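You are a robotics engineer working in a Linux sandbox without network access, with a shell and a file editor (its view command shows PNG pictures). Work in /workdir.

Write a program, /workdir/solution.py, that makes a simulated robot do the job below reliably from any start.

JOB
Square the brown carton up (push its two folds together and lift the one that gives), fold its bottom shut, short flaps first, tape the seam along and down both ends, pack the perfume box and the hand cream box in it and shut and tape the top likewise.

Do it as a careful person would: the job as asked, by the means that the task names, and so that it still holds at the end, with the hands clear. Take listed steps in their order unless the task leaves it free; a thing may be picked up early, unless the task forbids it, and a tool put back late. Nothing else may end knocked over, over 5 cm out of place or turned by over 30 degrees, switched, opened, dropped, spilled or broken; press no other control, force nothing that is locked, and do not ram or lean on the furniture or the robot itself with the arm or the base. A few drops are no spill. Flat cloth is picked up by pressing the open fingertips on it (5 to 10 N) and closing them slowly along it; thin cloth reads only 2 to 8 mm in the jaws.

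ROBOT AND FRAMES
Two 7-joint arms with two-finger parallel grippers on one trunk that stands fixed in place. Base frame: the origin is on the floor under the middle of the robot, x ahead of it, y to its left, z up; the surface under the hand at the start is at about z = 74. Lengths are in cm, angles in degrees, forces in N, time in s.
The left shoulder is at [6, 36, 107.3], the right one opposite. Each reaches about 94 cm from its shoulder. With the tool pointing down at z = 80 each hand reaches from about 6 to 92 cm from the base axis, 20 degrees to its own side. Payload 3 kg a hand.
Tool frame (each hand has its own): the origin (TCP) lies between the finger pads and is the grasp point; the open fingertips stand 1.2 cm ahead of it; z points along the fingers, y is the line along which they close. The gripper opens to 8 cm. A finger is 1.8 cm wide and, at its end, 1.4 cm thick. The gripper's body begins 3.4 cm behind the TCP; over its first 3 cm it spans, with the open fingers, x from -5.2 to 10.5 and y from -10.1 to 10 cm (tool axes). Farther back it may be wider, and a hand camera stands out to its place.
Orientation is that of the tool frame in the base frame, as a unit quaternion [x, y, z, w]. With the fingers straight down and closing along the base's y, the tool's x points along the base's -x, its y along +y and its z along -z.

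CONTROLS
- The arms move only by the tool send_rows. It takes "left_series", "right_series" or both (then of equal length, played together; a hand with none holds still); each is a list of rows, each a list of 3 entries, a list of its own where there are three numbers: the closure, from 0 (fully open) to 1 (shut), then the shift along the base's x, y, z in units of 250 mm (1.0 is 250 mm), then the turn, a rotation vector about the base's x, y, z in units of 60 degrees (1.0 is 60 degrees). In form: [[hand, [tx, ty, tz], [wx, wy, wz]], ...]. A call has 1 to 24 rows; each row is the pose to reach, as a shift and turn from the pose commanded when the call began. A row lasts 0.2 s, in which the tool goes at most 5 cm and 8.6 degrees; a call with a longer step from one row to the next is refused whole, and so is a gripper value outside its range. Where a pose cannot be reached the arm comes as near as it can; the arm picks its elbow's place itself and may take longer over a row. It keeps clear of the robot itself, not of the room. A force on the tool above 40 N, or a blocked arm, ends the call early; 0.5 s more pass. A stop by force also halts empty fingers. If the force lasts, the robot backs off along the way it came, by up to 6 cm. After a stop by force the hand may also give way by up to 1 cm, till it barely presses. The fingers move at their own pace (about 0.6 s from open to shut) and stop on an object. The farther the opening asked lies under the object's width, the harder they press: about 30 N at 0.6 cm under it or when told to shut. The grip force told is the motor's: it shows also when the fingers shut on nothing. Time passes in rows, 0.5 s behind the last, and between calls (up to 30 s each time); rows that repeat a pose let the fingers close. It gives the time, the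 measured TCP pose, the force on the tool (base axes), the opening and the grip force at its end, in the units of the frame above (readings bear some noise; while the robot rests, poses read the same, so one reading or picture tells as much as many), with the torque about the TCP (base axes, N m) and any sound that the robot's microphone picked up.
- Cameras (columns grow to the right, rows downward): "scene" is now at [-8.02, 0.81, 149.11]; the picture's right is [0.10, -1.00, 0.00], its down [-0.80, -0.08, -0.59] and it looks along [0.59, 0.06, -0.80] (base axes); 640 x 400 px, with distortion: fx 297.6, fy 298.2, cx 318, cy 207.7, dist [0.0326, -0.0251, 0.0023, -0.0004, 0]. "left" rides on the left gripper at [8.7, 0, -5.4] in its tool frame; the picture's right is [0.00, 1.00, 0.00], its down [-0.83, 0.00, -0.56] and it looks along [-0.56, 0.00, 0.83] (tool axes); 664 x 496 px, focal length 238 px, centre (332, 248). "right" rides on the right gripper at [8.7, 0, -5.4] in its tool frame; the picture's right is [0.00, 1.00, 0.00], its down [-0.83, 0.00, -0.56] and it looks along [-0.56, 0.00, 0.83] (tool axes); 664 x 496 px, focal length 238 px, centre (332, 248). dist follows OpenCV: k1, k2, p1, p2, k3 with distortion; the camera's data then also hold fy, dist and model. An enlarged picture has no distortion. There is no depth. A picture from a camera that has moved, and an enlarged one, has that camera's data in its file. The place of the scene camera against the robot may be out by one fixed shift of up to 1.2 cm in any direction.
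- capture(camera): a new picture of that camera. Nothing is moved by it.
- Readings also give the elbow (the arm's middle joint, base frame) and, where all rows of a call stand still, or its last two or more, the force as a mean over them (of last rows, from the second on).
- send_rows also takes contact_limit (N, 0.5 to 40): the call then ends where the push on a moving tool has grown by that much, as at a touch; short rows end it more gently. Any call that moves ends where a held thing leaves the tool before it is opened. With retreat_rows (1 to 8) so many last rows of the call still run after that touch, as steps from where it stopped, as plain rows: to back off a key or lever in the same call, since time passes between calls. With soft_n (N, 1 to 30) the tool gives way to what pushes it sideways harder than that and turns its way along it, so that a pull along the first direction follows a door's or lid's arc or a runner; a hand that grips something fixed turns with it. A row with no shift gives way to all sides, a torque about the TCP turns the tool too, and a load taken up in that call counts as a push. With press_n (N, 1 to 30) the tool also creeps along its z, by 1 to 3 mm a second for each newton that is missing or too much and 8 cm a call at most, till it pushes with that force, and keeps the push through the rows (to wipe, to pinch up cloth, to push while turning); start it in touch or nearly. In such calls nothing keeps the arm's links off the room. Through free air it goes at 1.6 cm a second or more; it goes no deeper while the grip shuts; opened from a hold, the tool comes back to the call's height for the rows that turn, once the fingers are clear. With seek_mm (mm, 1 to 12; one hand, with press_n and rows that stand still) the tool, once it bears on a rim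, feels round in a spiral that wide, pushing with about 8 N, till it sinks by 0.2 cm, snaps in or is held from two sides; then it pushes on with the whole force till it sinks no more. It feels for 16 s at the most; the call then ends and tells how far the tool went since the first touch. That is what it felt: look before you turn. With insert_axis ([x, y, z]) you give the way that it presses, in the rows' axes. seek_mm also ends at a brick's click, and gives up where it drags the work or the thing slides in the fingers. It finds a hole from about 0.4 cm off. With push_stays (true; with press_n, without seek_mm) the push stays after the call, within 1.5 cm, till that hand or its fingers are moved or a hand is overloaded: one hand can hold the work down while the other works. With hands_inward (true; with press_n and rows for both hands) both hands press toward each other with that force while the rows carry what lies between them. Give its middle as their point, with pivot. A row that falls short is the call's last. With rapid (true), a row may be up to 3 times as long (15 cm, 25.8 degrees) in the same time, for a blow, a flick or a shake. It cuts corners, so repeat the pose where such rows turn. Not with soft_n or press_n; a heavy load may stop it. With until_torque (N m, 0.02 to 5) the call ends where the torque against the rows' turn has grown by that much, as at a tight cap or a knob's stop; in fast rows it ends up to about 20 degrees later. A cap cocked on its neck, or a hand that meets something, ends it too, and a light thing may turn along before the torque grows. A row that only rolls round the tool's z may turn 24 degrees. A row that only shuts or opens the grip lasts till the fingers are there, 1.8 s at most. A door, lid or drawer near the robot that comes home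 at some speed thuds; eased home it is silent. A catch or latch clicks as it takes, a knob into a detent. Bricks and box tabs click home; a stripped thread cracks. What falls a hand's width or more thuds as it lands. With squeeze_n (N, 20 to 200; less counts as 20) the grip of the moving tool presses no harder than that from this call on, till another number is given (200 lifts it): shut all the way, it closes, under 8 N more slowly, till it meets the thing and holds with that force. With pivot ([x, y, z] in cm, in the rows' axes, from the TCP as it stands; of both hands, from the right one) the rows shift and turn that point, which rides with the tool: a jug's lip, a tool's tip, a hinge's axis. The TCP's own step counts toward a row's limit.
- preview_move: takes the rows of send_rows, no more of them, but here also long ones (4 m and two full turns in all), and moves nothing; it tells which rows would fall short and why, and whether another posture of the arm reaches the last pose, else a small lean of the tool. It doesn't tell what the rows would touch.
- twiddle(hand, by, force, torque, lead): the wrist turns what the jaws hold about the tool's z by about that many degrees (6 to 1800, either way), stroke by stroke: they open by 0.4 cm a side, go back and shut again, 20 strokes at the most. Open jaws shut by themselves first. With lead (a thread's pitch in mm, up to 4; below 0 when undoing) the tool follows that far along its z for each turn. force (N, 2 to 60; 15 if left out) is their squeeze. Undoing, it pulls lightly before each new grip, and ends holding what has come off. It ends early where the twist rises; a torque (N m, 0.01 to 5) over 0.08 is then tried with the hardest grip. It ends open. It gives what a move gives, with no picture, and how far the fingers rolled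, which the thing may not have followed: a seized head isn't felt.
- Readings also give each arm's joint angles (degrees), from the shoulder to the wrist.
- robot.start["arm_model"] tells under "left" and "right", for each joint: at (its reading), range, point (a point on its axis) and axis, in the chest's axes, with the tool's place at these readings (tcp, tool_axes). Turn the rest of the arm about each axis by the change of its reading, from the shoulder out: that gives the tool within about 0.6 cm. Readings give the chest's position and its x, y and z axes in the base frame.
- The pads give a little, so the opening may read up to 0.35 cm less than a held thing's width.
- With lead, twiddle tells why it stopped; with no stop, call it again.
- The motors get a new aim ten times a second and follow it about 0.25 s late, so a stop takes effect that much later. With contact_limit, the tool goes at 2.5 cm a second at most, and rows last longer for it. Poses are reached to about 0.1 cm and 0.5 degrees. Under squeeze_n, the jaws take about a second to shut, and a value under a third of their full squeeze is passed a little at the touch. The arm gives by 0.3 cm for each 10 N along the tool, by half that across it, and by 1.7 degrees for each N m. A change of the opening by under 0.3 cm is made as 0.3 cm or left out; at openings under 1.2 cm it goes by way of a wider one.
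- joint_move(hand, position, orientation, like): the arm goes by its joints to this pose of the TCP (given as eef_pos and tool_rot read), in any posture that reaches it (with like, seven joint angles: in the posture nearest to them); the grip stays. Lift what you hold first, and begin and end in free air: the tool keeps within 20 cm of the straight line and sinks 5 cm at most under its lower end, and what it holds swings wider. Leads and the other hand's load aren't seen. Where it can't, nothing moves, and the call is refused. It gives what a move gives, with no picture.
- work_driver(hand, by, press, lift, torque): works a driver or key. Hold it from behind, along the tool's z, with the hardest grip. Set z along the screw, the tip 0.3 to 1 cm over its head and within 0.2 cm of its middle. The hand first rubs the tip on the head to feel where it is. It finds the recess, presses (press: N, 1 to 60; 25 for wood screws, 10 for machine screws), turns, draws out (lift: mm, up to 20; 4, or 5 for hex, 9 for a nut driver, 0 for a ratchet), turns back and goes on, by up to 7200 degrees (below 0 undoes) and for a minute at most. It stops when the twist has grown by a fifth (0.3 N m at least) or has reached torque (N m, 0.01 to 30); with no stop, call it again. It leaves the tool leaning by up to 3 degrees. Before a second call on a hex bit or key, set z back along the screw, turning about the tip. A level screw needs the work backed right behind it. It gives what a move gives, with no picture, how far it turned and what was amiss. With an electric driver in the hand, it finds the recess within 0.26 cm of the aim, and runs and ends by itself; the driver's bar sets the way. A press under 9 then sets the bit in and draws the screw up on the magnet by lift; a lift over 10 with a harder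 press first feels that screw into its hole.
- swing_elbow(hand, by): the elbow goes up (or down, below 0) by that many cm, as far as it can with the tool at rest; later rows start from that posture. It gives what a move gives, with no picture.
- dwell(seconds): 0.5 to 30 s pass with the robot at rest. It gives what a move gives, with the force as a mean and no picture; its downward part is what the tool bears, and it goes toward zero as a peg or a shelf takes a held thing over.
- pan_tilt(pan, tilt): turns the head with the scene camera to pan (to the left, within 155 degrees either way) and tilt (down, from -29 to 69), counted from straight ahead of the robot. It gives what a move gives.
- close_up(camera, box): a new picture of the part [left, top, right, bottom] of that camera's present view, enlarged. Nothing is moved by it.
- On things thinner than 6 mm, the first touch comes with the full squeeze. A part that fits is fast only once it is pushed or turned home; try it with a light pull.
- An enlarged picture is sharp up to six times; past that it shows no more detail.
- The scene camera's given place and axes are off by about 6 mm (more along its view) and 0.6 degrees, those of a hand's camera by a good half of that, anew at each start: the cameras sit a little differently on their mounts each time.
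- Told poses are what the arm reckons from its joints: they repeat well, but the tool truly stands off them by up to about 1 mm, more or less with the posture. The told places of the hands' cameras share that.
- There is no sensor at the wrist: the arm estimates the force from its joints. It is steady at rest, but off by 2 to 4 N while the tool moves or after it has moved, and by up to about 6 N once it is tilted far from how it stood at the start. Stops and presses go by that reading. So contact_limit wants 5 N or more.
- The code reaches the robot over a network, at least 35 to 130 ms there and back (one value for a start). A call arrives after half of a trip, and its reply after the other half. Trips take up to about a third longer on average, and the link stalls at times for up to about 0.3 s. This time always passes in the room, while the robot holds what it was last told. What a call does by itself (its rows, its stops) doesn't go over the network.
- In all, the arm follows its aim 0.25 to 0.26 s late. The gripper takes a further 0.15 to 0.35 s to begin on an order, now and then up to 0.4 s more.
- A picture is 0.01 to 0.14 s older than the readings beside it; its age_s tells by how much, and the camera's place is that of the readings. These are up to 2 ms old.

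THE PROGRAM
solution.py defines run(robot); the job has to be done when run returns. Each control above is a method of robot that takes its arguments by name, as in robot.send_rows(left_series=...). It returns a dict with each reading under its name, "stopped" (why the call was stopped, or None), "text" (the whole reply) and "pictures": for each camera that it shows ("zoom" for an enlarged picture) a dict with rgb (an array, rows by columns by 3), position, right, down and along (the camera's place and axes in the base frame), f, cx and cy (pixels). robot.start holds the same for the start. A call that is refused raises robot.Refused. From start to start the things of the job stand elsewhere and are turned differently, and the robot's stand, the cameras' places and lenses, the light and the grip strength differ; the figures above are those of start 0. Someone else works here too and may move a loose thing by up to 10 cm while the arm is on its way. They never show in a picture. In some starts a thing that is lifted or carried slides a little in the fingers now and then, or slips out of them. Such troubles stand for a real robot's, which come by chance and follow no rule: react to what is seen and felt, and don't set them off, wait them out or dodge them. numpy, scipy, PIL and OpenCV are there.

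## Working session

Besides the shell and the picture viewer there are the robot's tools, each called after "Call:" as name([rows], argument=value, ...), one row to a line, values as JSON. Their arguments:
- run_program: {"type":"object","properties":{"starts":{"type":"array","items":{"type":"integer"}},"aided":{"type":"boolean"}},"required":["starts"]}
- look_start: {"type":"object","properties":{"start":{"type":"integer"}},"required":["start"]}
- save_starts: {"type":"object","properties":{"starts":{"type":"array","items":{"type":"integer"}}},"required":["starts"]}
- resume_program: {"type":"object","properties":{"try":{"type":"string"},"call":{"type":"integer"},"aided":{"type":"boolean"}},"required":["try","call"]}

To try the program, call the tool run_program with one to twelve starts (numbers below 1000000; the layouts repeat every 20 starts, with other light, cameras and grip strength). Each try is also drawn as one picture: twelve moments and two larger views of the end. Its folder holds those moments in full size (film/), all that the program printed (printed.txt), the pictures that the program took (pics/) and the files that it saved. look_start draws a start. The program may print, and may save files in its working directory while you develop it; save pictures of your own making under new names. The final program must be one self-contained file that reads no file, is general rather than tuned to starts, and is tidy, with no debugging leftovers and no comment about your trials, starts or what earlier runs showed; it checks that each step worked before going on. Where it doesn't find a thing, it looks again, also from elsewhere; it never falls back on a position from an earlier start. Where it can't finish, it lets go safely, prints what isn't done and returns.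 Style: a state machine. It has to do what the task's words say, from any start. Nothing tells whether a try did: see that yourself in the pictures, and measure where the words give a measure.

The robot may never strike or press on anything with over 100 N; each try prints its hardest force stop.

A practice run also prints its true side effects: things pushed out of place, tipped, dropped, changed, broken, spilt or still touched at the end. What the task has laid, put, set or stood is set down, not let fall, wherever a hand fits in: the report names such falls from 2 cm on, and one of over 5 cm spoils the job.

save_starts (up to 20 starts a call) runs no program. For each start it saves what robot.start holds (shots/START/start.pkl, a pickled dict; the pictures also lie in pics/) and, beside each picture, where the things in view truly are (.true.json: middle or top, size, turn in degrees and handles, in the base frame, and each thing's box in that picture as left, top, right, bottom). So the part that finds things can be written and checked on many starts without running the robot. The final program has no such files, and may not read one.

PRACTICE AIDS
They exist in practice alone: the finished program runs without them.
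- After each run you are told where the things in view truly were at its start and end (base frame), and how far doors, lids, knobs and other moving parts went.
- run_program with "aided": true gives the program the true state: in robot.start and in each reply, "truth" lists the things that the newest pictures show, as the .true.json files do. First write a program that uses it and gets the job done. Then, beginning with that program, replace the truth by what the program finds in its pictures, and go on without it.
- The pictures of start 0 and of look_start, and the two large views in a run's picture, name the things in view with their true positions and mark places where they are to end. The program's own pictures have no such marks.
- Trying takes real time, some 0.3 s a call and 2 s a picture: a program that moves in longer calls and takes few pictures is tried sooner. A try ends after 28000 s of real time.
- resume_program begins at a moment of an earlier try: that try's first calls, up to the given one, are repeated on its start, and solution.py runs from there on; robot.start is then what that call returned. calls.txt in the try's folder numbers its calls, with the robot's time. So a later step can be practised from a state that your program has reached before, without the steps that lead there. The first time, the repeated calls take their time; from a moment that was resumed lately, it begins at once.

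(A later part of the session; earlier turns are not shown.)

```bash
cd /workdir; sed -n 1,290p dev/src/40_job.py
```

```text
# ---------------------------------------------------------------- the job

class Job:
    """The state machine. Each state is a method that returns the next state.

    A working state first names the stages in which it may leave the carton. Then inspect
    sees which of them it is in, and picks the state that follows from there.
    """

    VISITS = {'inspect': 99, 'place_flat': 10, 'recover': 10, 'pack': 6, 'take_gun': 7, 'tape': 7, 'fetch_gun': 20,
              'set_carton': 8, 'check_box': 10, 'check_tape': 12}
    PARTS = ['square the carton up', 'shut its bottom', 'tape its bottom', 'pack the perfume box',
             'pack the hand cream box', 'shut its top', 'tape its top']

    def __init__(self, robot):
        self.arms, self.eyes = Arms(robot), Eyes(robot)
        self.room = self.station = self.carton = self.views = None
        self.stage, self.expected = FLAT, {}
        self.gun_home, self.gun_away, self.roller = None, False, None
        self.packed, self.box_is, self.box_home, self.askew = [], 'outside', None, False
        self.done, self.visits, self.failures = set(), Counter(), 0

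    def run(self):
        state = self.survey
        while state:
            state = self.step(state)

    def step(self, state):
        name = state.__name__
        self.visits[name, self.stage.stance] += 1
        if self.visits[name, self.stage.stance] > self.VISITS.get(name, 4):
            return self.give_up
        try:
            state, self.failures = state(), 0
        except Trouble as trouble:
            print('%s: %s' % (name, trouble))
            self.failures += 1
            state = self.recover if self.failures < 3 else self.put_down
        return state

    @property
    def middle(self):
        """The height of the middle of the walls."""
        return TABLE + MIDDLE_HEIGHT[self.stage.stance]

    @property
    def top(self):
        return self.middle + SHUT_END

    @property
    def solids(self):
        return placed(carton_model(*self.stage), self.carton)

    @property
    def taping_spot(self):
        """Where the gun can follow the seam."""
        return self.station._replace(yaw=np.interp(self.station.x, [56, 65], [205, 189]))

    def expect(self, spot, **change):
        self.expected[self.stage._replace(**change)] = spot

    # ---- looking and deciding

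    def survey(self):
        self.arms.park()
        edge, leaflet, goods, self.gun_home, self.carton = self.eyes.survey()
        self.room = Room(edge, furnish(leaflet, goods, self.gun_home))
        self.station = self.room.station()
        self.expect(self.carton)
        return self.place_flat

    def inspect(self):
        self.arms.park()
        self.stage, seen, self.views = self.eyes.carton(self.expected)
        planned = self.expected[self.stage]
        seen = seen.facing(planned.yaw)
        self.carton = seen._replace(yaw=planned.yaw) if seen.near(planned, 3, 3.5) else seen
        self.expected = {self.stage: self.carton}
        return self.decide()

    def decide(self):
        stance, short, long = self.stage
        if self.gun_away:
            return self.fetch_gun
        if stance == 'flat':
            return self.place_flat
        if stance == 'lying':
            return self.check_walls
        if stance == 'on end':
            return self.turn_onto_bottom
        if stance == 'upright' and len(self.packed) < len(GOODS):
            if long != SPREAD:
                return self.open_top
            return self.pack if self.box_is == 'outside' else self.check_box
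        if long in (SPREAD, 0):
            return self.check_short_flaps if short else self.fold_short_flaps
        return self.check_tape

    def check_walls(self):
        angle, seen = wall_angle(self.views, self.carton)
        self.stage, self.carton = self.stage._replace(short=angle), seen._replace(yaw=self.carton.yaw)
        if angle < 77:
            return self.square
        self.done.add('square the carton up')
        return self.stand_up

    def check_short_flaps(self):
        """The long flaps jam on short flaps that stand up too far."""
        down = min(short_flap_angles(self.views[0], self.carton, self.middle - TABLE)) > 78
        return self.fold_long_flaps if down else self.fold_short_flaps

    def check_tape(self):
        """Look at the seam and the near wall from the head, and at the far wall from the right hand."""
        seam, near, far = tape_points(self.carton, self.top)
        if self.views[0].share('tape', seam) < 0.8:
            return self.take_gun
        end = 'bottom' if self.stage.stance == 'bottom up' else 'top'
        self.done.add('shut its ' + end)
        self.arms.closure['right'] = 0.0
        lookout = Pose(self.carton.at(-HALF_LENGTH - 4.5, 0, self.top + 5), tool(self.carton.yaw - 180))
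        self.arms.move('right', [lookout.at_height(106), lookout])
        behind = self.eyes.take('right')
        self.arms.park('right')
        if min(self.views[0].share('tape', near), behind.share('tape', far)) > 0.8:
            self.done.add('tape its ' + end)
        elif self.visits['return_gun', self.stage.stance] < 3:
            print('the tape on the %s does not reach down both ends' % end)
            return self.take_gun
        return self.turn_onto_end if end == 'bottom' else self.report

    # ---- opening the flat carton

    def place_flat(self):
        """Press on the flat carton with both hands and slide it toward where it can be opened."""
        arms, room = self.arms, self.room
        goal = room.squaring_spot(self.station)
        flat = self.carton = self.carton.facing(goal.yaw, 360)
        if flat.near(goal, 2.5, 5) and room.clearance(room.squaring_points(flat)) > min(
                1.0, room.clearance(room.squaring_points(goal)) - 0.7):
            return self.square
        path = [spot for spot in room.drag_path(flat, goal) if abs(spot.yaw - flat.yaw) < 72]
        line = 270 - (path[-1].yaw - flat.yaw) / 2
        offset = turn(Z, -flat.yaw) @ heading(line - 90) * 4

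        def pose(hand, spot, height):
            return drag_pose(hand, spot.at(*offset[:2]), line + spot.yaw - flat.yaw, height)
        arms.closure = dict.fromkeys(HANDS, 1.0)
        arms.both(pose, [(flat, 22), (flat, 9)])
        if not self.look_at_flat(flat).near(flat, 2, 5):
            return self.place_flat
        arms.both(pose, [(flat, 1.9)], step=1)
        arms.both(pose, [(flat, 1.3)], step=0.3, hold=6, press_n=7)
        sunk = {hand: pose(hand, flat, 0).p[2] - arms.aim[hand].p[2] for hand in HANDS}
        arms.both(lambda hand, spot: pose(hand, spot, -sunk[hand]), [(spot,) for spot in path],
                  step=1.2, hold=1, press_n=7)
        self.expect(path[-1])
        arms.both(pose, [(path[-1], 9)])
        self.look_at_flat(path[-1])
        return self.place_flat

    def look_at_flat(self, guess):
        self.carton = self.eyes.from_hands(HANDS, 'carton', flat_model(), guess)
        self.expect(self.carton)
        return self.carton

    def square(self):
        """Push the folds together, lift the right one, and bend the walls past square so that they stay."""
        arms, first = self.arms, self.stage.short
        flat = self.carton if self.stage == FLAT else self.carton.moved(WIDTH / 2 - fold_slide(first))

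        def apart(hand, lift):
            return opening_pose(hand, flat, first, -FOLD_GAP).up(lift)
        arms.closure = dict.fromkeys(HANDS, 1.0)
        arms.both(apart, [(20 - first / 7,), (8,)])
        if self.stage == FLAT:
            if not self.look_at_flat(flat).near(flat, 1, 2):
                return self.place_flat
            flat = self.carton
        for angle in (30, 60, 90):
            self.expect(flat.moved(fold_slide(angle) - WIDTH / 2), stance='lying', short=angle)
        arms.sync()
        arms.both(apart, [(8,), (1.5,)])
        arms.both(apart, [(0,)], step=0.4, hold=2)

        def pose(hand, angle):
            return opening_pose(hand, flat, angle, np.interp(angle, [2, 8, 20, 35], [0.7, 0.6, 0.15, 0.0]))
        arms.both(pose, [(first,)], step=0.3, hold=3, jolts=1)
        for angles in ([3, 4, 6, 8, 10, 13, 16, 20, 25, 30, 35, 40], range(42, 85, 2)):
            arms.both(pose, [(angle,) for angle in angles if angle > first], hold=2, jolts=1)

        def swing_walls(start, end, count, rise, **options):
            arms.sync('right')
            arms.move('right', [arms.aim['right'].by(fold_place(flat, angle) - fold_place(flat, start))
                                .up((start - angle) * rise) for angle in np.linspace(start, end, count)], **options)
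        arms.move('right', [arms.aim['right'].up(-0.35)], hold=2, brace=True, jolts=1)
        arms.move('left', [arms.aim['left'].by(3 * Z - 2 * flat.along)], step=1, brace=True)
        arms.move('left', [fold_pose('left', flat, flat.at(-FLAT_HALF - 3, 0, TABLE + 18), 0)], hold=2, brace=True)
        swing_walls(86, 130, 22, 0, hold=2, press_n=14)
        arms.call('dwell', seconds=14)
        swing_walls(132, 90, 16, 0.04, hold=1)
        return self.inspect

    # ---- turning the carton

    def tumble(self, tumble, goal, stance, pinch_yaw):
        arms, start, end = self.arms, self.carton.moved(yaw=pinch_yaw), goal.moved(yaw=pinch_yaw)
        self.expect(goal, stance=stance, short=0, long=0)

        def pose(hand, share, gap, lift):
            return tumble.pose(hand, start, end, share, gap, lift)
        arms.closure = dict.fromkeys(HANDS, Tumble.CLOSURE)
        arms.both(pose, [(0, 6, 12), (0, 2.5, 0)])
        arms.sync()
        arms.both(pose, [(0, -0.3, 0)], step=0.5, hold=3)
        arms.both(pose, [(share, -0.3, 1.2) for share in np.linspace(0, 1, 19)], step=1.5, hold=2)
        arms.both(pose, [(1, -0.3, 0.1)], step=0.4, hold=2)
        arms.both(pose, [(1, 2, 0.1)], step=0.5)
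        arms.both(pose, [(1, 5, 12)])

    def stand_up(self):
        """Stand the open tube on its top flaps. The hands centre it, which tells the head's error."""
        goal = self.station._replace(yaw=np.interp(self.station.x, [53, 62], [FOLD_YAW, 262]))
        self.tumble(STAND_UP, goal, 'bottom up', 0)
        state = self.inspect()
        if self.stage.stance == 'bottom up' and self.carton.near(goal, 1, 4):
            self.eyes.calibrate(goal, self.eyes.near(self.views[:1], 'carton', carton_model(*self.stage), goal), 1.5)
        return state

    def turn_onto_end(self):
        self.tumble(ONTO_END, self.station._replace(yaw=183.0), 'on end', 90)
        return self.inspect

    def turn_onto_bottom(self):
        self.tumble(ONTO_BOTTOM, self.station._replace(yaw=195.0), 'upright', 90)
        return self.inspect

    def swivel(self, goal, ways):
        """Close in on the carton's long sides by these ways, and turn it on the table between the hands."""
        arms, start = self.arms, self.carton
        arms.closure = dict.fromkeys(HANDS, 0.0)
        self.over_long_flaps()
        self.on_long_flaps([(ways[0][0], 3, 12), ways[0]])
        self.on_long_flaps(ways[1:], step=1.5)
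        arms.both(lambda hand, spot: long_flap_pose(hand, spot, self.middle, *ways[-1]),
                  [(start.toward(goal, share),) for share in np.linspace(0, 1, 13)], step=1.5, hold=1)
        self.carton = goal

    def swivel_by_flaps(self, goal):
        self.expect(goal, long=0)
        self.swivel(goal, [(self.stage.long, 2.5)] + [(angle,) for angle in np.linspace(self.stage.long, 12, 6)])

    def set_carton(self):
        """Bring a carton that was pushed aside back for taping: first along its seam, then across and round."""
        start, goal = self.carton, self.taping_spot
        ahead = (goal.at() - start.at()) @ start.along
        if abs(ahead) < 1.2:
            self.expect(goal)
            self.swivel(goal, [(0, 2.5, -3.5), (0, 0.05, -3.5)])
            self.on_long_flaps([(0, 2.5, -3.5), (0, 3, 6)], step=1)
            self.over_long_flaps()
            return self.inspect
        hand = 'left' if ahead > 0 else 'right'

        def pose(travel, *way):
            end = start.moved(SIDE[hand] * (LENGTH - WIDTH) / 2 + travel, 0, -90)
            return long_flap_pose(hand, end, self.middle, 0, *way)
        self.arms.closure[hand] = 0.0
        self.arms.move(hand, [pose(0, 3, 12).at_height(107), pose(0, 3, 8)])
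        self.expect(start.moved(ahead))
        self.arms.ease(hand, [pose(0, 2.5, -3.5), pose(0, 0, -3.5), pose(ahead, 0, -3.5), pose(ahead, 2.5, -3.5)])
        return self.inspect

    def over_long_flaps(self):
        """Both hands stand upright over the long sides, so that the elbows stay in."""
        self.arms.play({hand: [Pose(self.carton.at(0, 17 * SIDE[hand], 107), tool(yaw))]
                        for hand, yaw in zip(HANDS, (180, 260))})

    def on_long_flaps(self, ways, face=1, **options):
        self.arms.both(lambda hand, *way: long_flap_pose(hand, self.carton, self.middle, *way, face=face),
                       ways, **options)

    # ---- shutting an end

    def fold_short_flaps(self):
        """Fold both short flaps far past level and hold them there, so that they stay down."""
        def pose(hand, *way):
            return short_flap_pose(hand, self.carton, self.middle, *way)
        self.expect(self.carton, short=FOLDED)
```

```bash
cd /workdir; sed -n 290,600p dev/src/40_job.py; cat dev/src/dev_tail.py
```

```text
        self.expect(self.carton, short=FOLDED)
        self.arms.closure = dict.fromkeys(HANDS, 0.0)
        self.arms.both(pose, [(0, 2.5, 13), (0, 2.5)])
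        if self.askew:      # a box may lie in the flaps' way: fold less far, and for longer
            self.arms.both(pose, [(angle,) for angle in range(0, 141, 5)], hold=2, contact_limit=15)
        else:
            self.arms.both(pose, [(angle,) for angle in range(0, 161, 5)], hold=2)
        self.arms.call('dwell', seconds=30 if self.askew else 6)
        self.arms.both(pose, [(angle,) for angle in range(120 if self.askew else 160, 55, -10)] + [(60, 1, 4.5)])
        return self.inspect

    def fold_long_flaps(self):
        """Turn the seam to where the gun can follow it, and crease the long flaps shut."""
        self.swivel_by_flaps(self.taping_spot)
        self.expect(self.carton, long=CREASED)
        self.on_long_flaps([(angle, -0.5 * angle / 90) for angle in range(18, 91, 6)], hold=12)
        self.on_long_flaps([(angle, 0.2) for angle in (80, 65, 50, 35)] + [(30, 3, 7)])
        self.over_long_flaps()
        return self.inspect

    def press_flaps(self, along, lean, approach):
        """The left hand comes down on both long flaps and keeps pressing."""
        pose = holding_pose(self.carton, along, self.top, lean)
        self.arms.closure['left'] = 0.0
        self.arms.move('left', [pose.up(approach + 4).by(-16 * self.carton.across), pose.up(approach)])
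        self.arms.move('left', [pose.up(-0.1)], step=0.8)
        self.arms.move('left', [self.arms.aim['left']], hold=8, press_n=18, push_stays=True)

    def release_flaps(self):
        lifted = self.arms.aim['left'].up(5)
        self.arms.move('left', [lifted, lifted.up(3).by(-22 * self.carton.across)], brace=True)

    # ---- the tape gun

    def on_handle(self):
        return abs(self.arms.opening('right') - GUN_HANDLE) < 0.3

    def grip_handle(self, squeeze):
        self.arms.grip('right', 1.0, squeeze_n=squeeze)
        if not self.on_handle():
            self.arms.grip('right', 0.2)
            raise Trouble('the fingers missed the handle of the tape gun')

    def take_gun(self):
        arms = self.arms
        if not self.carton.near(self.taping_spot.moved(-1.5), 3, 7):
            return self.set_carton
        roll, gun, _ = self.eyes.gun(self.solids)
        if roll or not gun.near(self.gun_home, 3.5, 20):
            return self.fetch_gun
        arms.closure['right'] = 0.2
        arms.move('right', [gun_grip_pose(gun).up(height) for height in (28, 9)])
        gun = self.eyes.from_hands(['right'], 'gun', gun_model(), gun)
        self.gun_away, self.roller = True, Roller(arms, self.carton, self.top)
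        arms.ease('right', [gun_grip_pose(gun).up(height) for height in (7, 0)])
        self.grip_handle(200)
        arms.move('right', gun_raising(gun), step=2)
        if not self.on_handle():
            raise Trouble('the tape gun has turned in the fingers')
        return self.tape

    def tape(self):
        """Roll the tape up the far wall, along the seam and down the near wall, and cut it."""
        roller = self.roller
        self.expect(self.carton, long=90)
        roller.go_behind()
        self.press_flaps(7.5, 12, 7)
        roller.check_grip()
        roller.climb_far_wall()
        roller.start_seam()
        self.release_flaps()
        roller.finish_seam()
        self.press_flaps(-6, 0, 5)
        roller.descend_near_wall()
        roller.cut()
        roller.go_aside()
        return self.return_gun

    def return_gun(self):
        self.lay_gun_down()
        self.release_flaps()
        if not self.eyes.from_hands(['right'], 'gun', gun_model(), self.gun_home).near(self.gun_home, 3.5, 20):
            raise Trouble('the tape gun is not back in its place')
        self.gun_away = False
        return self.inspect

    def lay_gun_down(self):
        arms, lowering = self.arms, gun_raising(self.gun_home, self.roller.slide)[::-1]
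        arms.move('right', [lowering[0].up(2.5)])
        arms.move('right', [pose.up(1.5) for pose in lowering], step=2, contact_limit=15)
        arms.touch('right', -Z, 2.5, step=0.15)
        arms.grip('right', 0.2)
        arms.move('right', [arms.aim['right'].up(9)])

    def fetch_gun(self):
        """Push a fallen gun over if it stands on edge, else slide it by its roll to its place or to be flipped."""
        roll, gun, _ = self.eyes.gun(self.solids)
        model, room = gun_model(roll), self.room.round_carton(self.carton, self.stage, 'gun')
        point = np.append(model[0].mean(0)[:2], model[0][:, 2].max())
        goal = Spot(self.gun_home.x - 4, -55, -90) if roll else self.gun_home
        self.gun_away = True
        if roll % 180:
            goals = [gun.moved(0, 9 * side) for side in (np.sign(roll), -np.sign(roll))]
            goal = max(goals, key=lambda goal: min(room.clearance(np.vstack(placed(model, goal))), 1))
            self.slide(*room.stroke([gun.toward(goal, k / 3) for k in range(4)], point), 1.0)
        elif not gun.near(goal, 3.5, 20):
            self.slide(*room.stroke(room.route(model, gun, goal), point), 0.4)
        elif roll:
            return self.flip_gun(gun)
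        else:
            self.gun_away = False
            return self.decide()
        return self.inspect

    def flip_gun(self, gun):
        arms, (grip, *way) = self.arms, gun_flipping(gun)
        arms.closure['right'] = 0.2
        arms.move('right', [grip.up(28), grip.up(9)])
        arms.ease('right', [grip])
        self.grip_handle(20)
        with suppress(Trouble):
            arms.move('right', way, step=1.5, hold=1)
        return self.put_down

    def slide(self, hand, poses, closure):
        """Press the fingertips on a thing and lead it through these poses."""
        arms = self.arms
        arms.closure[hand] = closure
        arms.move(hand, [poses[0].at_height(106), poses[0].up(12)])
        arms.ease(hand, [poses[0].up(2)])
        arms.move(hand, [arms.aim[hand]], hold=14, press_n=7)
        sunk = poses[0].p[2] - arms.aim[hand].p[2]
        if sunk > 2:
            raise Trouble('the %s fingers found nothing to press on' % hand)
        arms.move(hand, [pose.up(-sunk) for pose in poses], step=1.2, hold=1, press_n=7)

    # ---- packing

    def open_top(self):
        """Turn the carton to the left arm and bend its long flaps outward to make room for the hand."""
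        self.swivel_by_flaps(self.station)
        self.expect(self.carton, long=SPREAD)
        self.on_long_flaps([(0, 2), (0, 2, 11)])
        self.on_long_flaps([(0, 1.2, 11), (0, 1.2, 5.5)], face=-1)
        self.on_long_flaps([(angle, 0, 5.5) for angle in np.linspace(0, -95, 17)], face=-1, hold=5)
        self.on_long_flaps([(angle, 0.2, 5.5) for angle in np.linspace(-95, -35, 5)] + [(-20, 0, 12)], face=-1)
        return self.inspect

    @property
    def next_box(self):
        """The next box to pack, its spot across the middle of the carton, and the height of what it will lie on."""
        floor = CARD + sum(GOODS[name][2] for name in self.packed)
        return list(GOODS)[len(self.packed)], self.carton.moved(yaw=-270), floor

    def pack(self):
        """Lay the next box across the middle of the carton, where the short flaps sweep past it."""
        arms, name = self.arms, self.next_box[0]
        box = self.eyes.box(name, self.solids).facing(75)
        room = self.room.round_carton(self.carton, self.stage, name, *self.packed)
        if room.clearance(box.at()[None]) > 0 > room.clearance(gripping_points(name, box)):
            return self.clear_box(room, name, box)
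        arms.swing('left', box_pose(name, box).at_height(101), [8.0, 12.0, 8.0, 115.0, -5.0, 55.0, box.yaw - 165])
        arms.move('left', [box_pose(name, box).up(9)])
        self.box_home = box_pose(name, self.eyes.from_hands(['left'], name, box_model(name), box))
        self.lift_box(name, self.box_home)
        self.carry_box(box_pose(*self.next_box))
        return self.check_box

    def clear_box(self, room, name, box):
        """Slide a box that has fallen beside the tray to where the hand can grip it."""
        around = np.arange(-18, 19, 3)
        xs = [x for x in box.x + around if room.edge + 11 < x < 75]
        goal = room.roomiest(gripping_points(name, Spot(0, 0, box.yaw)), box, xs, box.y + around, 4)
        model = box_model(name, 0)
        self.slide(*room.stroke(room.route(model, box, Spot(*goal, box.yaw)), GOODS[name] * Z), 1.0)
        return self.inspect

    def lift_box(self, name, pose):
        arms, (_, width, height) = self.arms, GOODS[name]
        opened = arms.closure['left'] = 1 - (width + 2.4) / 8
        arms.ease('left', [pose.up(6), pose])
        arms.grip('left', 1.0, squeeze_n=20)
        if not height - 0.5 < arms.opening('left') < width + 0.5:
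            arms.grip('left', opened)
            raise Trouble('the fingers missed the ' + name)
        self.box_is = 'lifted'
        arms.move('left', [pose.up(2.4)], step=1)

    def carry_box(self, goal):
        arms = self.arms
        arms.move('left', [arms.aim['left'].at_height(99), goal.at_height(99)])
        arms.sync()
        arms.move('left', [goal.at_height(96), goal.up(2.4)], step=1.5)
        self.release_box(goal)

    def release_box(self, goal):
        arms = self.arms
        arms.touch('left', -Z, arms.aim['left'].p[2] - TABLE - 2, step=0.12)
        if arms.holds('left'):
            self.box_is = 'set down'
        arms.grip('left', 1 - (arms.opening('left') + 2.4) / 8)
        arms.move('left', [goal.at_height(97)], step=2)

    def check_box(self):
        """Look into the carton. A box that has fallen in is set down anew if the hand fits round it."""
        name, place, floor = self.next_box
        goal, model = box_pose(name, place, floor), box_model(name, floor)
        self.arms.move('left', [goal.at_height(97)])
        view = self.eyes.take('left')
        inside = placed([block(np.arange(-10, 11), np.arange(-6, 7), [3.5])], self.carton)[0]
        if view.share(name, inside) < 0.03:
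            self.box_is = 'outside'
            return self.inspect
        box = self.eyes.near([view], name, model, place)
        if not (box and box.near(place, 2, 15)):
            self.askew = True
        elif self.box_is == 'lifted':
            self.box_is = 'fallen in'
            self.lift_box(name, goal)
            self.release_box(goal)
            return self.check_box
        self.packed, self.box_is = self.packed + [name], 'outside'
        self.done.add('pack the ' + name)
        return self.inspect

    # ---- when a step fails

    def let_go(self):
        """Draw the empty hands back, and put whatever is held where it came from."""
        arms = self.arms
        arms.sync()
        empty = [hand for hand in HANDS if not arms.holds(hand)]
        with suppress(Trouble):
            arms.play({hand: [arms.aim[hand].by(-4 * arms.aim[hand].R[:, 2])] for hand in empty}, step=1)
        if arms.holds('right'):
            if arms.aim['left'].p[1] < 15:
                self.release_flaps()
            self.roller.withdraw()
            self.lay_gun_down()
        if arms.holds('left'):
            self.carry_box(self.box_home)
        arms.park()

    def recover(self):
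        self.let_go()
        return self.inspect if self.room else self.survey

    def put_down(self):
        """Set down right under the hand what could not be brought back."""
        for hand in filter(self.arms.holds, HANDS):
            with suppress(Trouble):
                self.arms.touch(hand, -Z, 40, step=0.2)
            self.arms.grip(hand, 0.2)
        return self.recover

    def give_up(self):
        for attempt in (self.let_go, self.put_down, self.arms.park):
            with suppress(Trouble):
                attempt()
        return self.report

    def report(self):
        missing = [part for part in self.PARTS if part not in self.done] + ['put the tape gun back'] * self.gun_away
        print('Not done: ' + ', '.join(missing) if missing else 'The carton is packed and taped.')


def run(robot):
    Job(robot).run()


import pickle, traceback, time, os
LOG=open('log.txt','w',buffering=1)
def log(*a): LOG.write(' '.join(map(str,a))+'\n')
def f1(v): return '['+' '.join('%.1f'%x for x in v)+']' if v is not None else 'None'
def true_carton(T,stance):
    P=lambda n:T.get('brown carton'+n)
    if stance=='flat':
        t=P('') or P(' inside')
        if t is None: return None
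        c=np.array(t['centre']) if 'centre' in t else np.array(t['top'])+4.3*heading(t['yaw']+90)
        return Spot(c[0],c[1],t['yaw']).moved(7.5)
    pairs=[(P(' left wall'),P(' right wall'),0),(P(''),P(' back wall'),90)]
    if stance=='lying' and P(''): return Spot(*P('')['centre'][:2],P('')['yaw'])
    if stance=='on end': pairs=pairs[1:]
    for a,b,o in pairs:
        if a and b:
            a,b=np.array(a['centre']),np.array(b['centre']); return Spot(*((a+b)/2)[:2],yaw_of(b-a)+o)
class Proxy:
    def __init__(s,robot): s.r=robot; s.n=0; s.start=robot.start; s.Refused=robot.Refused; s.T={}; s.A={}; s.last=robot.start; s.ext=[0,0]; s.npic=0; s.state=''
    def __getattr__(s,k):
        def f(**a):
            s.n+=1; r=getattr(s.r,k)(**a)
            if 'left_elbow' in r: s.last=r; s.ext=[max(s.ext[0],r['left_elbow'][1]),min(s.ext[1],r['right_elbow'][1])]
            if k in('capture','close_up'):
                s.T={t['name']:t for t in r.get('truth',[])}; s.A=s.T if k=='close_up' else {**s.A,**s.T}
                for c,p in r['pictures'].items():
                    s.npic+=1; p=dict(p); p['png']=cv2.imencode('.png',p.pop('rgb'))[1]; pickle.dump(dict(pic=p,truth=s.T,call=s.n),open('%03d_%s_%s.pkl'%(s.n,s.state,c),'wb'))
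            if k in('send_rows','dwell') and max(np.linalg.norm(r[x+'_wrist_force']) for x in HANDS)>globals().get('FMIN',17): log('   FORCE #%d %s'%(s.n,s.state),' '.join('%s %.0f %s'%(x[0],np.linalg.norm(r[x+'_wrist_force']),f1(r[x+'_wrist_force'])) for x in HANDS))
            h=[l for l in r['text'].split('\n') if 'heard' in l and ('thud' in l or 'snap' in l or 'rip' not in l)]
            if h or (r.get('stopped') and 'as much as' not in r['stopped']): log('   #%d'%s.n,k,h,r.get('stopped'))
            return r
        return f
def note(a,tag):
    log('   %s'%tag,' | '.join('%s %s e%s F%s w%.2f g%.0f J%s'%(h[0],f1(a.pose(h).p),f1(a.pose(h).p-a.aim[h].p),f1(a.reply[h+'_wrist_force']),a.opening(h),a.reply[h+'_gripper_force'],[round(x) for x in a.reply[h+'_joint angles']]) for h in HANDS).replace(', ',','))
def spy(owner,name,show):
    old=getattr(owner,name) if not isinstance(owner,dict) else owner[name]
    def new(*a,**k):
        t=time.process_time(); r=old(*a,**k); log('   ',name,show(r,*a,**k),'(%.1fs)'%(time.process_time()-t)); return r
    owner.__setitem__(name,new) if isinstance(owner,dict) else setattr(owner,name,new)
NAMES={'gun':'red tape gun'}
def truth_of(px,name,stance='flat',like=None):
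    if name=='carton': t=true_carton(px.A,stance) if stance!='flat' else true_carton(px.T,stance)
    else: t=px.T.get(NAMES.get(name,name)); t=t and Spot(*t['centre'][:2],t['yaw'])
    if not t or like is None: return ''
    t=t.facing(like.yaw); d=like.at()-t.at(); return 'err(al %.2f ac %.2f yaw %.1f)'%(d@like.along,d@like.across,like.yaw-t.yaw)
def angles(px): return ' '.join(sorted(''.join(w[0] if w!='back' else 'K' for w in n.split()[2:])+'=%.0f'%t['now'] for n,t in px.A.items() if 'now' in t and abs(t['now'])>1.5))
RESUME=None
def run(robot):
    px=Proxy(robot); job=Job(px); state=job.survey; G=globals()
    spy(Eyes,'from_hands',lambda r,s,h,n,m,g:'%s %s guess %s %s'%(n,f1(r),f1(g),truth_of(px,n,like=r)))
    spy(Eyes,'survey',lambda r,s:'edge %.1f leaflet %s goods %s gun %s flat %s shift %s %s'%(r[0],f1(r[1]),[f1(v) for v in r[2].values()],f1(r[3]),f1(r[4]),f1(s.shift),truth_of(px,'carton',like=r[4])))
    spy(Eyes,'carton',lambda r,s,e:'%s %s planned %s %s %s'%(tuple(r.kind),f1(r.spot),f1(e[r.kind]),truth_of(px,'carton',r.kind.stance,r.spot),angles(px)))
    old_best=Eyes.best
    def best(s,views,colour,models,guesses,slack=1.0):
        r=old_best(s,views,colour,models,guesses,slack)
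        if colour=='carton' and len(models)>1 and r:
            m=Match(views,colour); v={k:m.merit(placed(models[k],m.fit(models[k],guesses[k]))) for k in models if guesses[k]}
            log('    jury',{'%s/%d/%d'%k:round(100*x/max(v.values()),1) for k,x in v.items()})
        return r
    Eyes.best=best
    old_acc=Match.accepts
    def accepts(s,solids,slack):
        f=s.faults(solids); r=old_acc(s,solids,slack)
        if max(f[0]/.5,f[1]/.14/slack,f[2]/.4/slack)>.8 and f[0]<.8: log('    MARGIN #%d'%px.n,r,'%.2f %.2f %.2f slack %.1f'%(*f,slack))
        return r
    Match.accepts=accepts
    spy(Eyes,'gun',lambda r,s,*a:'%s %s TRUE %s'%(r.kind,f1(r.spot),(lambda t:t and '%s yaw %s tilt %s h %s'%(t['centre'],t['yaw'],t['tilt'],t['handles']))(px.A.get('red tape gun'))))
    spy(Room,'route',lambda r,*a:'%d: '%len(r)+' '.join('%.0f,%.0f,%.0f'%tuple(x) for x in r[::3]+r[-1:])); spy(Room,'stroke',lambda r,*a:'%s %d cam %.0f..%.0f lean %.0f'%(r[0],len(r[1]),yaw_of(r[1][0].R[:,0]),yaw_of(r[1][-1].R[:,0]),-math.degrees(math.asin(r[1][0].R[2,0]))))
    spy(Eyes,'box',lambda r,s,n,*a:'%s %s'%(f1(r),truth_of(px,n,like=r)))
    spy(Eyes,'calibrate',lambda r,s,*a:f1(s.shift))
    spy(G,'wall_angle',lambda r,*a:'%.0f %s'%(r[0],f1(r[1]))); spy(G,'short_flap_angles',lambda r,*a:f1(r)); spy(View,'share',lambda r,*a:'%.2f'%r)
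    spy(Roller,'roll',lambda r,s,*w,**k:'%s lag %.2f dz %.2f F%s w%.2f g%.0f slide %.2f %s'%(f1(w[-1]),s.lag(),(s.arms.pose('right').p-s.arms.aim['right'].p)[2],f1(s.arms.reply['right_wrist_force']),s.arms.opening('right'),s.arms.reply['right_gripper_force'],s.slide,s.arms.reply['text'].count('rip,')+s.arms.reply['text'].count(': rip')))
    spy(Arms,'touch',lambda r,s,h,*a,**k:'%s %s z %.2f w%.2f'%(r,h,s.pose(h).p[2],s.opening(h)))
    if RESUME:
        d=pickle.load(open(RESUME,'rb')); px.n=d.pop('n'); state=getattr(job,d.pop('state')); job.arms.closure=d.pop('closure'); e=d.pop('eyes')
        job.eyes.tints,job.eyes.shift,job.eyes.top=e[:3]; job.eyes.overview=View.__new__(View); job.eyes.overview.__dict__.update(e[3])
        edge,ob=d.pop('room'); ob=ob if isinstance(ob,dict) else {'tray':ob[:1],'perfume box':ob[1:2],'hand cream box':ob[2:3],'gun':ob[3:6],'leaflet':ob[6:]}; job.room=Room(edge,{k:[Obstacle(Spot(*o[0]),*o[1:]) for o in v] for k,v in ob.items()})
        job.station,job.carton,job.gun_home=(Spot(*d[k]) for k in('station','carton','gun_home')); job.stage=Stage(*d['stage']); job.expected={Stage(*k):Spot(*v) for k,v in d['expected'].items()}
        job.gun_away,job.packed,job.done=d['gun_away'],list(d['packed']),d['done']; job.box_is,job.askew=d.get('box',('outside',False)); job.roller=Roller(job.arms,job.carton,job.top) if job.stage.stance in MIDDLE_HEIGHT else None
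        if 'prepare' in G: state=prepare(job,state) or state
    N0=px.n
    try:
        while state:
            px.state=state.__name__; log('STATE #%d t=%.0f'%(px.n,px.last['time']),px.state,'elbows %.0f %.0f'%tuple(px.ext)); px.ext=[0,0]
            if job.room and px.state!='check_tape':
                o=job.eyes.overview.__dict__
                pickle.dump(dict(n=px.n,state=px.state,closure=job.arms.closure,eyes=(job.eyes.tints,job.eyes.shift,job.eyes.top,{k:o[k] for k in('position','axes','focal','centre')}),room=(job.room.edge,{k:[(tuple(o[0]),)+tuple(o[1:]) for o in v] for k,v in job.room.things.items()}),station=tuple(job.station),carton=tuple(job.carton),gun_home=tuple(job.gun_home),stage=tuple(job.stage),expected={tuple(k):tuple(v) for k,v in job.expected.items()},gun_away=job.gun_away,packed=job.packed,box=(job.box_is,job.askew),done=job.done),open('S%d_%s.st'%(px.n,px.state),'wb'))
            if px.state in G.get('UNTIL',()) and px.n>N0: break
            state=job.step(state)
            if state==job.recover:
                note(job.arms,'TROUBLE'); log(job.arms.reply['text'][:400])
                if G.get('STOP'): break
    except Exception as e:
        log(traceback.format_exc()); print('CRASH in',px.state,repr(e)[:300])
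```

```bash
cd /workdir; cat dev/t12.py; cat dev/ed.py; cat dev/mk.sh; cat dev/build.sh; ls dev/*.py; cat dev/held_lab.py 2>/dev/null || find . -name 'held_lab*' | head
```

```text
exec(open('/workdir/dev/carton_all.py').read())
ims=[];names=[]
rd='/workdir/runs/'+sys.argv[1]; tint=pickle.load(open(sorted(glob.glob('/workdir/runs/'+sys.argv[2]+'/S*.st'))[0],'rb'))['eyes'][0]['right']
for f in sorted(glob.glob(rd+'/*_held_right.pkl'),key=num):
    h=load(f); tag,pose=pickle.load(open(rd+'/pose%d.dat'%num(f),'rb')); pose=Pose(*pose); v=View(h['pic'],tint); s,d=gun_in_hand(v,pose); t=h['truth'].get('red tape gun'); tr=''
    if t:
        c=tool(180)@pose.R.T@(np.array(t['centre'])-pose.p)+[0,GUN_GRIP[1],0]; tr='true slide %.1f pivot %.0f'%(math.hypot(c[0],c[2])+GUN_GRIP[0],-math.degrees(math.atan2(c[2],c[0])))
    print(tag,'%.1f %.0f'%(s,d),tr,np.round(Match([v],'gun').faults(held_gun(pose,s,d)),2)); ims.append(draw(v,held_gun(pose,s,d),h['pic']['rgb'])); names.append(tag)
sheet(ims,6,250,names=names)
B,V,P,E,R,J,T=['/workdir/dev/src/%s.py'%n for n in ('10_base','20_vision','30_poses','35_eyes','38_roller','40_job','dev_tail')]
def sub(f,a,b,n=1):
    s=open(f).read(); assert a in s,(f,a); open(f,'w').write(s.replace(a,b,n))
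def between(f,a,b,new):
    s=open(f).read(); i=s.index(a); j=s.index(b,i); open(f,'w').write(s[:i]+new+s[j:])
#!/bin/bash
# mk.sh RUN_start STATEFILE LAB "python settings"
{ echo "RESUME='/workdir/runs/$1/$2.st'"; echo "$4"; [ -n "$3" ] && cat /workdir/dev/$3.py; } > /workdir/dev/x.py; bash /workdir/dev/build.sh /workdir/dev/x.py
# build.sh [final | EXTRA_FILE]
cd /workdir/dev/src; F="10_base.py 20_vision.py 30_poses.py 35_eyes.py 38_roller.py 40_job.py"
if [ "$1" = final ]; then cat $F > /workdir/solution.py; else cat $F dev_tail.py $1 > /workdir/solution.py; fi; python3 -m py_compile /workdir/solution.py
dev/abort_lab.py
dev/carton_all.py
dev/climb_lab.py
dev/coll.py
dev/data.py
dev/drop_lab.py
dev/ed.py
dev/farwall.py
dev/grip_room.py
dev/gun_all.py
dev/gun_one.py
dev/gun_test.py
dev/held_lab.py
dev/kin.py
dev/layouts.py
dev/lib0.py
dev/margins.py
dev/mont.py
dev/note_lab.py
dev/once_lab.py
dev/plate_lab.py
dev/rect.py
dev/show3.py
dev/slip_lab.py
dev/square_lab.py
dev/steps.py
dev/survey.py
dev/t1.py
dev/t10.py
dev/t11.py
dev/t12.py
dev/t2.py
dev/t3.py
dev/t4.py
dev/t5.py
dev/t6.py
dev/t7.py
dev/t8.py
dev/t9.py
dev/tails.py
dev/tape_lab.py
dev/tape_room.py
dev/tapekin.py
dev/tapekin2.py
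dev/tapekin3.py
dev/toptail_lab.py
dev/v.py
dev/x.py
def prepare(job,state):
    arms=job.arms; job.take_gun(); r=job.roller; px=job.eyes.robot; k=[0]
    def shot(tag):
        px.state='held'; job.eyes.take('right'); pickle.dump((tag,tuple(arms.pose('right'))),open('pose%d.dat'%px.n,'wb')); t=px.T.get('red tape gun'); log(tag,px.n,f1(arms.pose('right').p),arms.opening('right'),t and (t['centre'],t['handles']))
    def loosen():
        arms.grip('right',1-2.75/8); arms.grip('right',1.0,squeeze_n=200)
    shot('raised'); r.go_behind(); shot('behind'); r.roll((r.FAR-1,-8.1,90)); shot('far'); r.roll((r.FAR-1,7,94),(0,7,108)); shot('seam')
    r.roll((r.NEAR+2.5,7,125),(r.NEAR+2.5,-5.5,125),step=2); shot('near'); r.go_aside(); shot('aside')
    p=r.pose(r.NEAR-4,-13,100).by(22*job.carton.across); arms.move('right',[p.up(6),p]); loosen(); shot('slid3'); arms.move('right',[p.up(6)]); shot('slid3 lifted'); loosen(); shot('slid9')
    arms.move('right',[p.up(6).by(7*job.carton.across).up(-1)]); shot('dragged');arms.move('right',[p.up(3).by(12*job.carton.across)]); shot('dragged more'); arms.move('right',[p.up(12).by(12*job.carton.across)]); shot('hanging')
    raise SystemExit
```

```bash
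cd /workdir; cat dev/sum.sh dev/lg.sh dev/nl.sh; cat dev/drop_lab.py dev/abort_lab.py 2>/dev/null; df -h /workdir | tail -1; du -sh runs
```

```text
#!/bin/bash
# sum.sh RUN : one short block per start
for d in /workdir/runs/$1_start*; do
python3 - $d <<'PY'
import sys,re,os
d=sys.argv[1]; L=open(d+'/log.txt').read().split('\n')
st=[l.split()[3] for l in L if l.startswith('STATE')]
ab=''.join({'place_flat':'p','square':'Q','stand_up':'U','fold_short_flaps':'s','fold_long_flaps':'l','take_gun':'g','tape':'T','return_gun':'r','turn_onto_end':'e','turn_onto_bottom':'b','open_top':'o','pack':'P','recover':'!','fetch_gun':'F','give_up':'X','report':'.','check_tape':'c','put_down':'V','set_carton':'C','check_box':'k'}.get(s,'') for s in st)
g=[re.search(r' g(\d+)',l).group(1) for l in L if l.startswith('    roll')]
errs=[tuple(map(float,m.groups())) for l in L if l.startswith('    carton') for m in [re.search(r'err\(al (\S+) ac (\S+) yaw (\S+)\)',l)] if m]
print(os.path.basename(d),ab,'grip',g[:1],'shares',' '.join(l.split()[1] for l in L if l.startswith('    share')),'maxerr',[max(abs(e[i]) for e in errs) for i in range(3)] if errs else '', 'elbow',max(int(l.split()[-2]) for l in L if l.startswith('STATE')))
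for l in L:
    if ('stopped' in l or 'thud' in l) and l.startswith('   #') or 'Traceback' in l: print('    ',l[:170])
PY
done
#!/bin/bash
# lg.sh RUN START [grep -E pattern] ; default: everything but roller lines
f=/workdir/runs/$1_start$2/log.txt
if [ -n "$3" ]; then grep -E "$3" $f | cut -c1-${4:-220}; else grep -v "^    roll" $f | cut -c1-220; fi
# nl.sh RUN START : note lines, short
grep -v "FORCE" /workdir/runs/$1_start$2/log.txt | sed -E 's/ J\[[^]]*\]//g; s/ g[0-9]+//g; s/ \| r/ | r/; s/ l \[[^]]*\]/ l/; s/ r \[[^]]*\]/ r/' | awk '/^       /{printf "%s\n",$0; next}{printf "\n%s",$0}' | grep -v '^$' | cut -c1-${3:-190}

import random
LAB_DROPS=globals().get('LAB_DROPS',6)
def prepare(job,state):
    rnd=random.Random(globals().get('SEED',1)); a=job.arms; count=[0]
    job.VISITS=dict.fromkeys(['inspect','recover','take_gun','tape','fetch_gun','set_carton','put_down'],200)
    def tape():
        if count[0]>=LAB_DROPS: return None
        count[0]+=1; job.expect(job.carton,long=90); r=job.roller; c=job.carton; start=a.aim['right']
        b=lambda al,k:r.pose(r.FAR-al,85-job.top,100).by(k*c.across); cut=r.pose(r.NEAR+2.5,-5.5,125); p=cut.by(12*c.across)
        kind=rnd.choice(globals().get('KINDS',['raise','raise','way','way','back'])); u=rnd.random()
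        ways={'raise':gun_raising(job.gun_home)[::-1][:12],'way':[start,b(-1.5,15),b(0,12.5),b(1.6,10.5),b(2.5,0)],'back':[start,start.up(2.5),p.by(4*(c.across-c.along)),p,cut]}[kind]
        k=u*(len(ways)-1); a.move('right',ways[1:int(k)+1]+[Leg('right',ways[int(k)],ways[int(k)+1]).pose(k%1)])
        log('DROP',count[0],kind,'%.2f'%u,f1(a.aim['right'].p)); a.closure['right']=0.0
        with suppress(Trouble): a.move('right',[a.aim['right']],hold=3)
        raise Trouble('lab drop')
    tape.__name__='tape'; job.tape=tape
    def step(state,old=job.step):
        r=old(state)
        if r==job.recover and 'lab drop' not in LAST[0]:
            FAILS[0]+=1; log('  WHY',LAST[0])
            if FAILS[0]>globals().get('MAXFAIL',4): return None
        return r
    job.step=step
LAST=['']; FAILS=[0]
def print(*a): LAST[0]=' '.join(map(str,a))
_gun=Eyes.gun
def gun_zoomed(s,*a):
    r=_gun(s,*a)
    if r.kind: s.take('scene',np.vstack(placed(gun_model(r.kind),r.spot))[::9])
    return r
Eyes.gun=gun_zoomed

def prepare(job,state):
    job.VISITS=dict.fromkeys(['inspect','recover','take_gun','tape','fetch_gun','set_carton','put_down','check_tape'],200)
    todo=list(POINTS)
    for name in set(todo):
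        def wrap_(name,old):
            def new(s):
                old(s)
                if todo and todo[0]==name: todo.pop(0); note(job.arms,'ABORT '+name); raise Trouble('lab abort after '+name)
            setattr(Roller,name,new)
        wrap_(name,getattr(Roller,name))
    spy(Roller,'withdraw',lambda r,s:note(s.arms,'OUT')); spy(Job,'lay_gun_down',lambda r,s:note(s.arms,'LAID'))
    def stop(): return None
    job.turn_onto_end=stop
/dev/vda        252G  5.2G   76G   7% /
3.8G	runs
```

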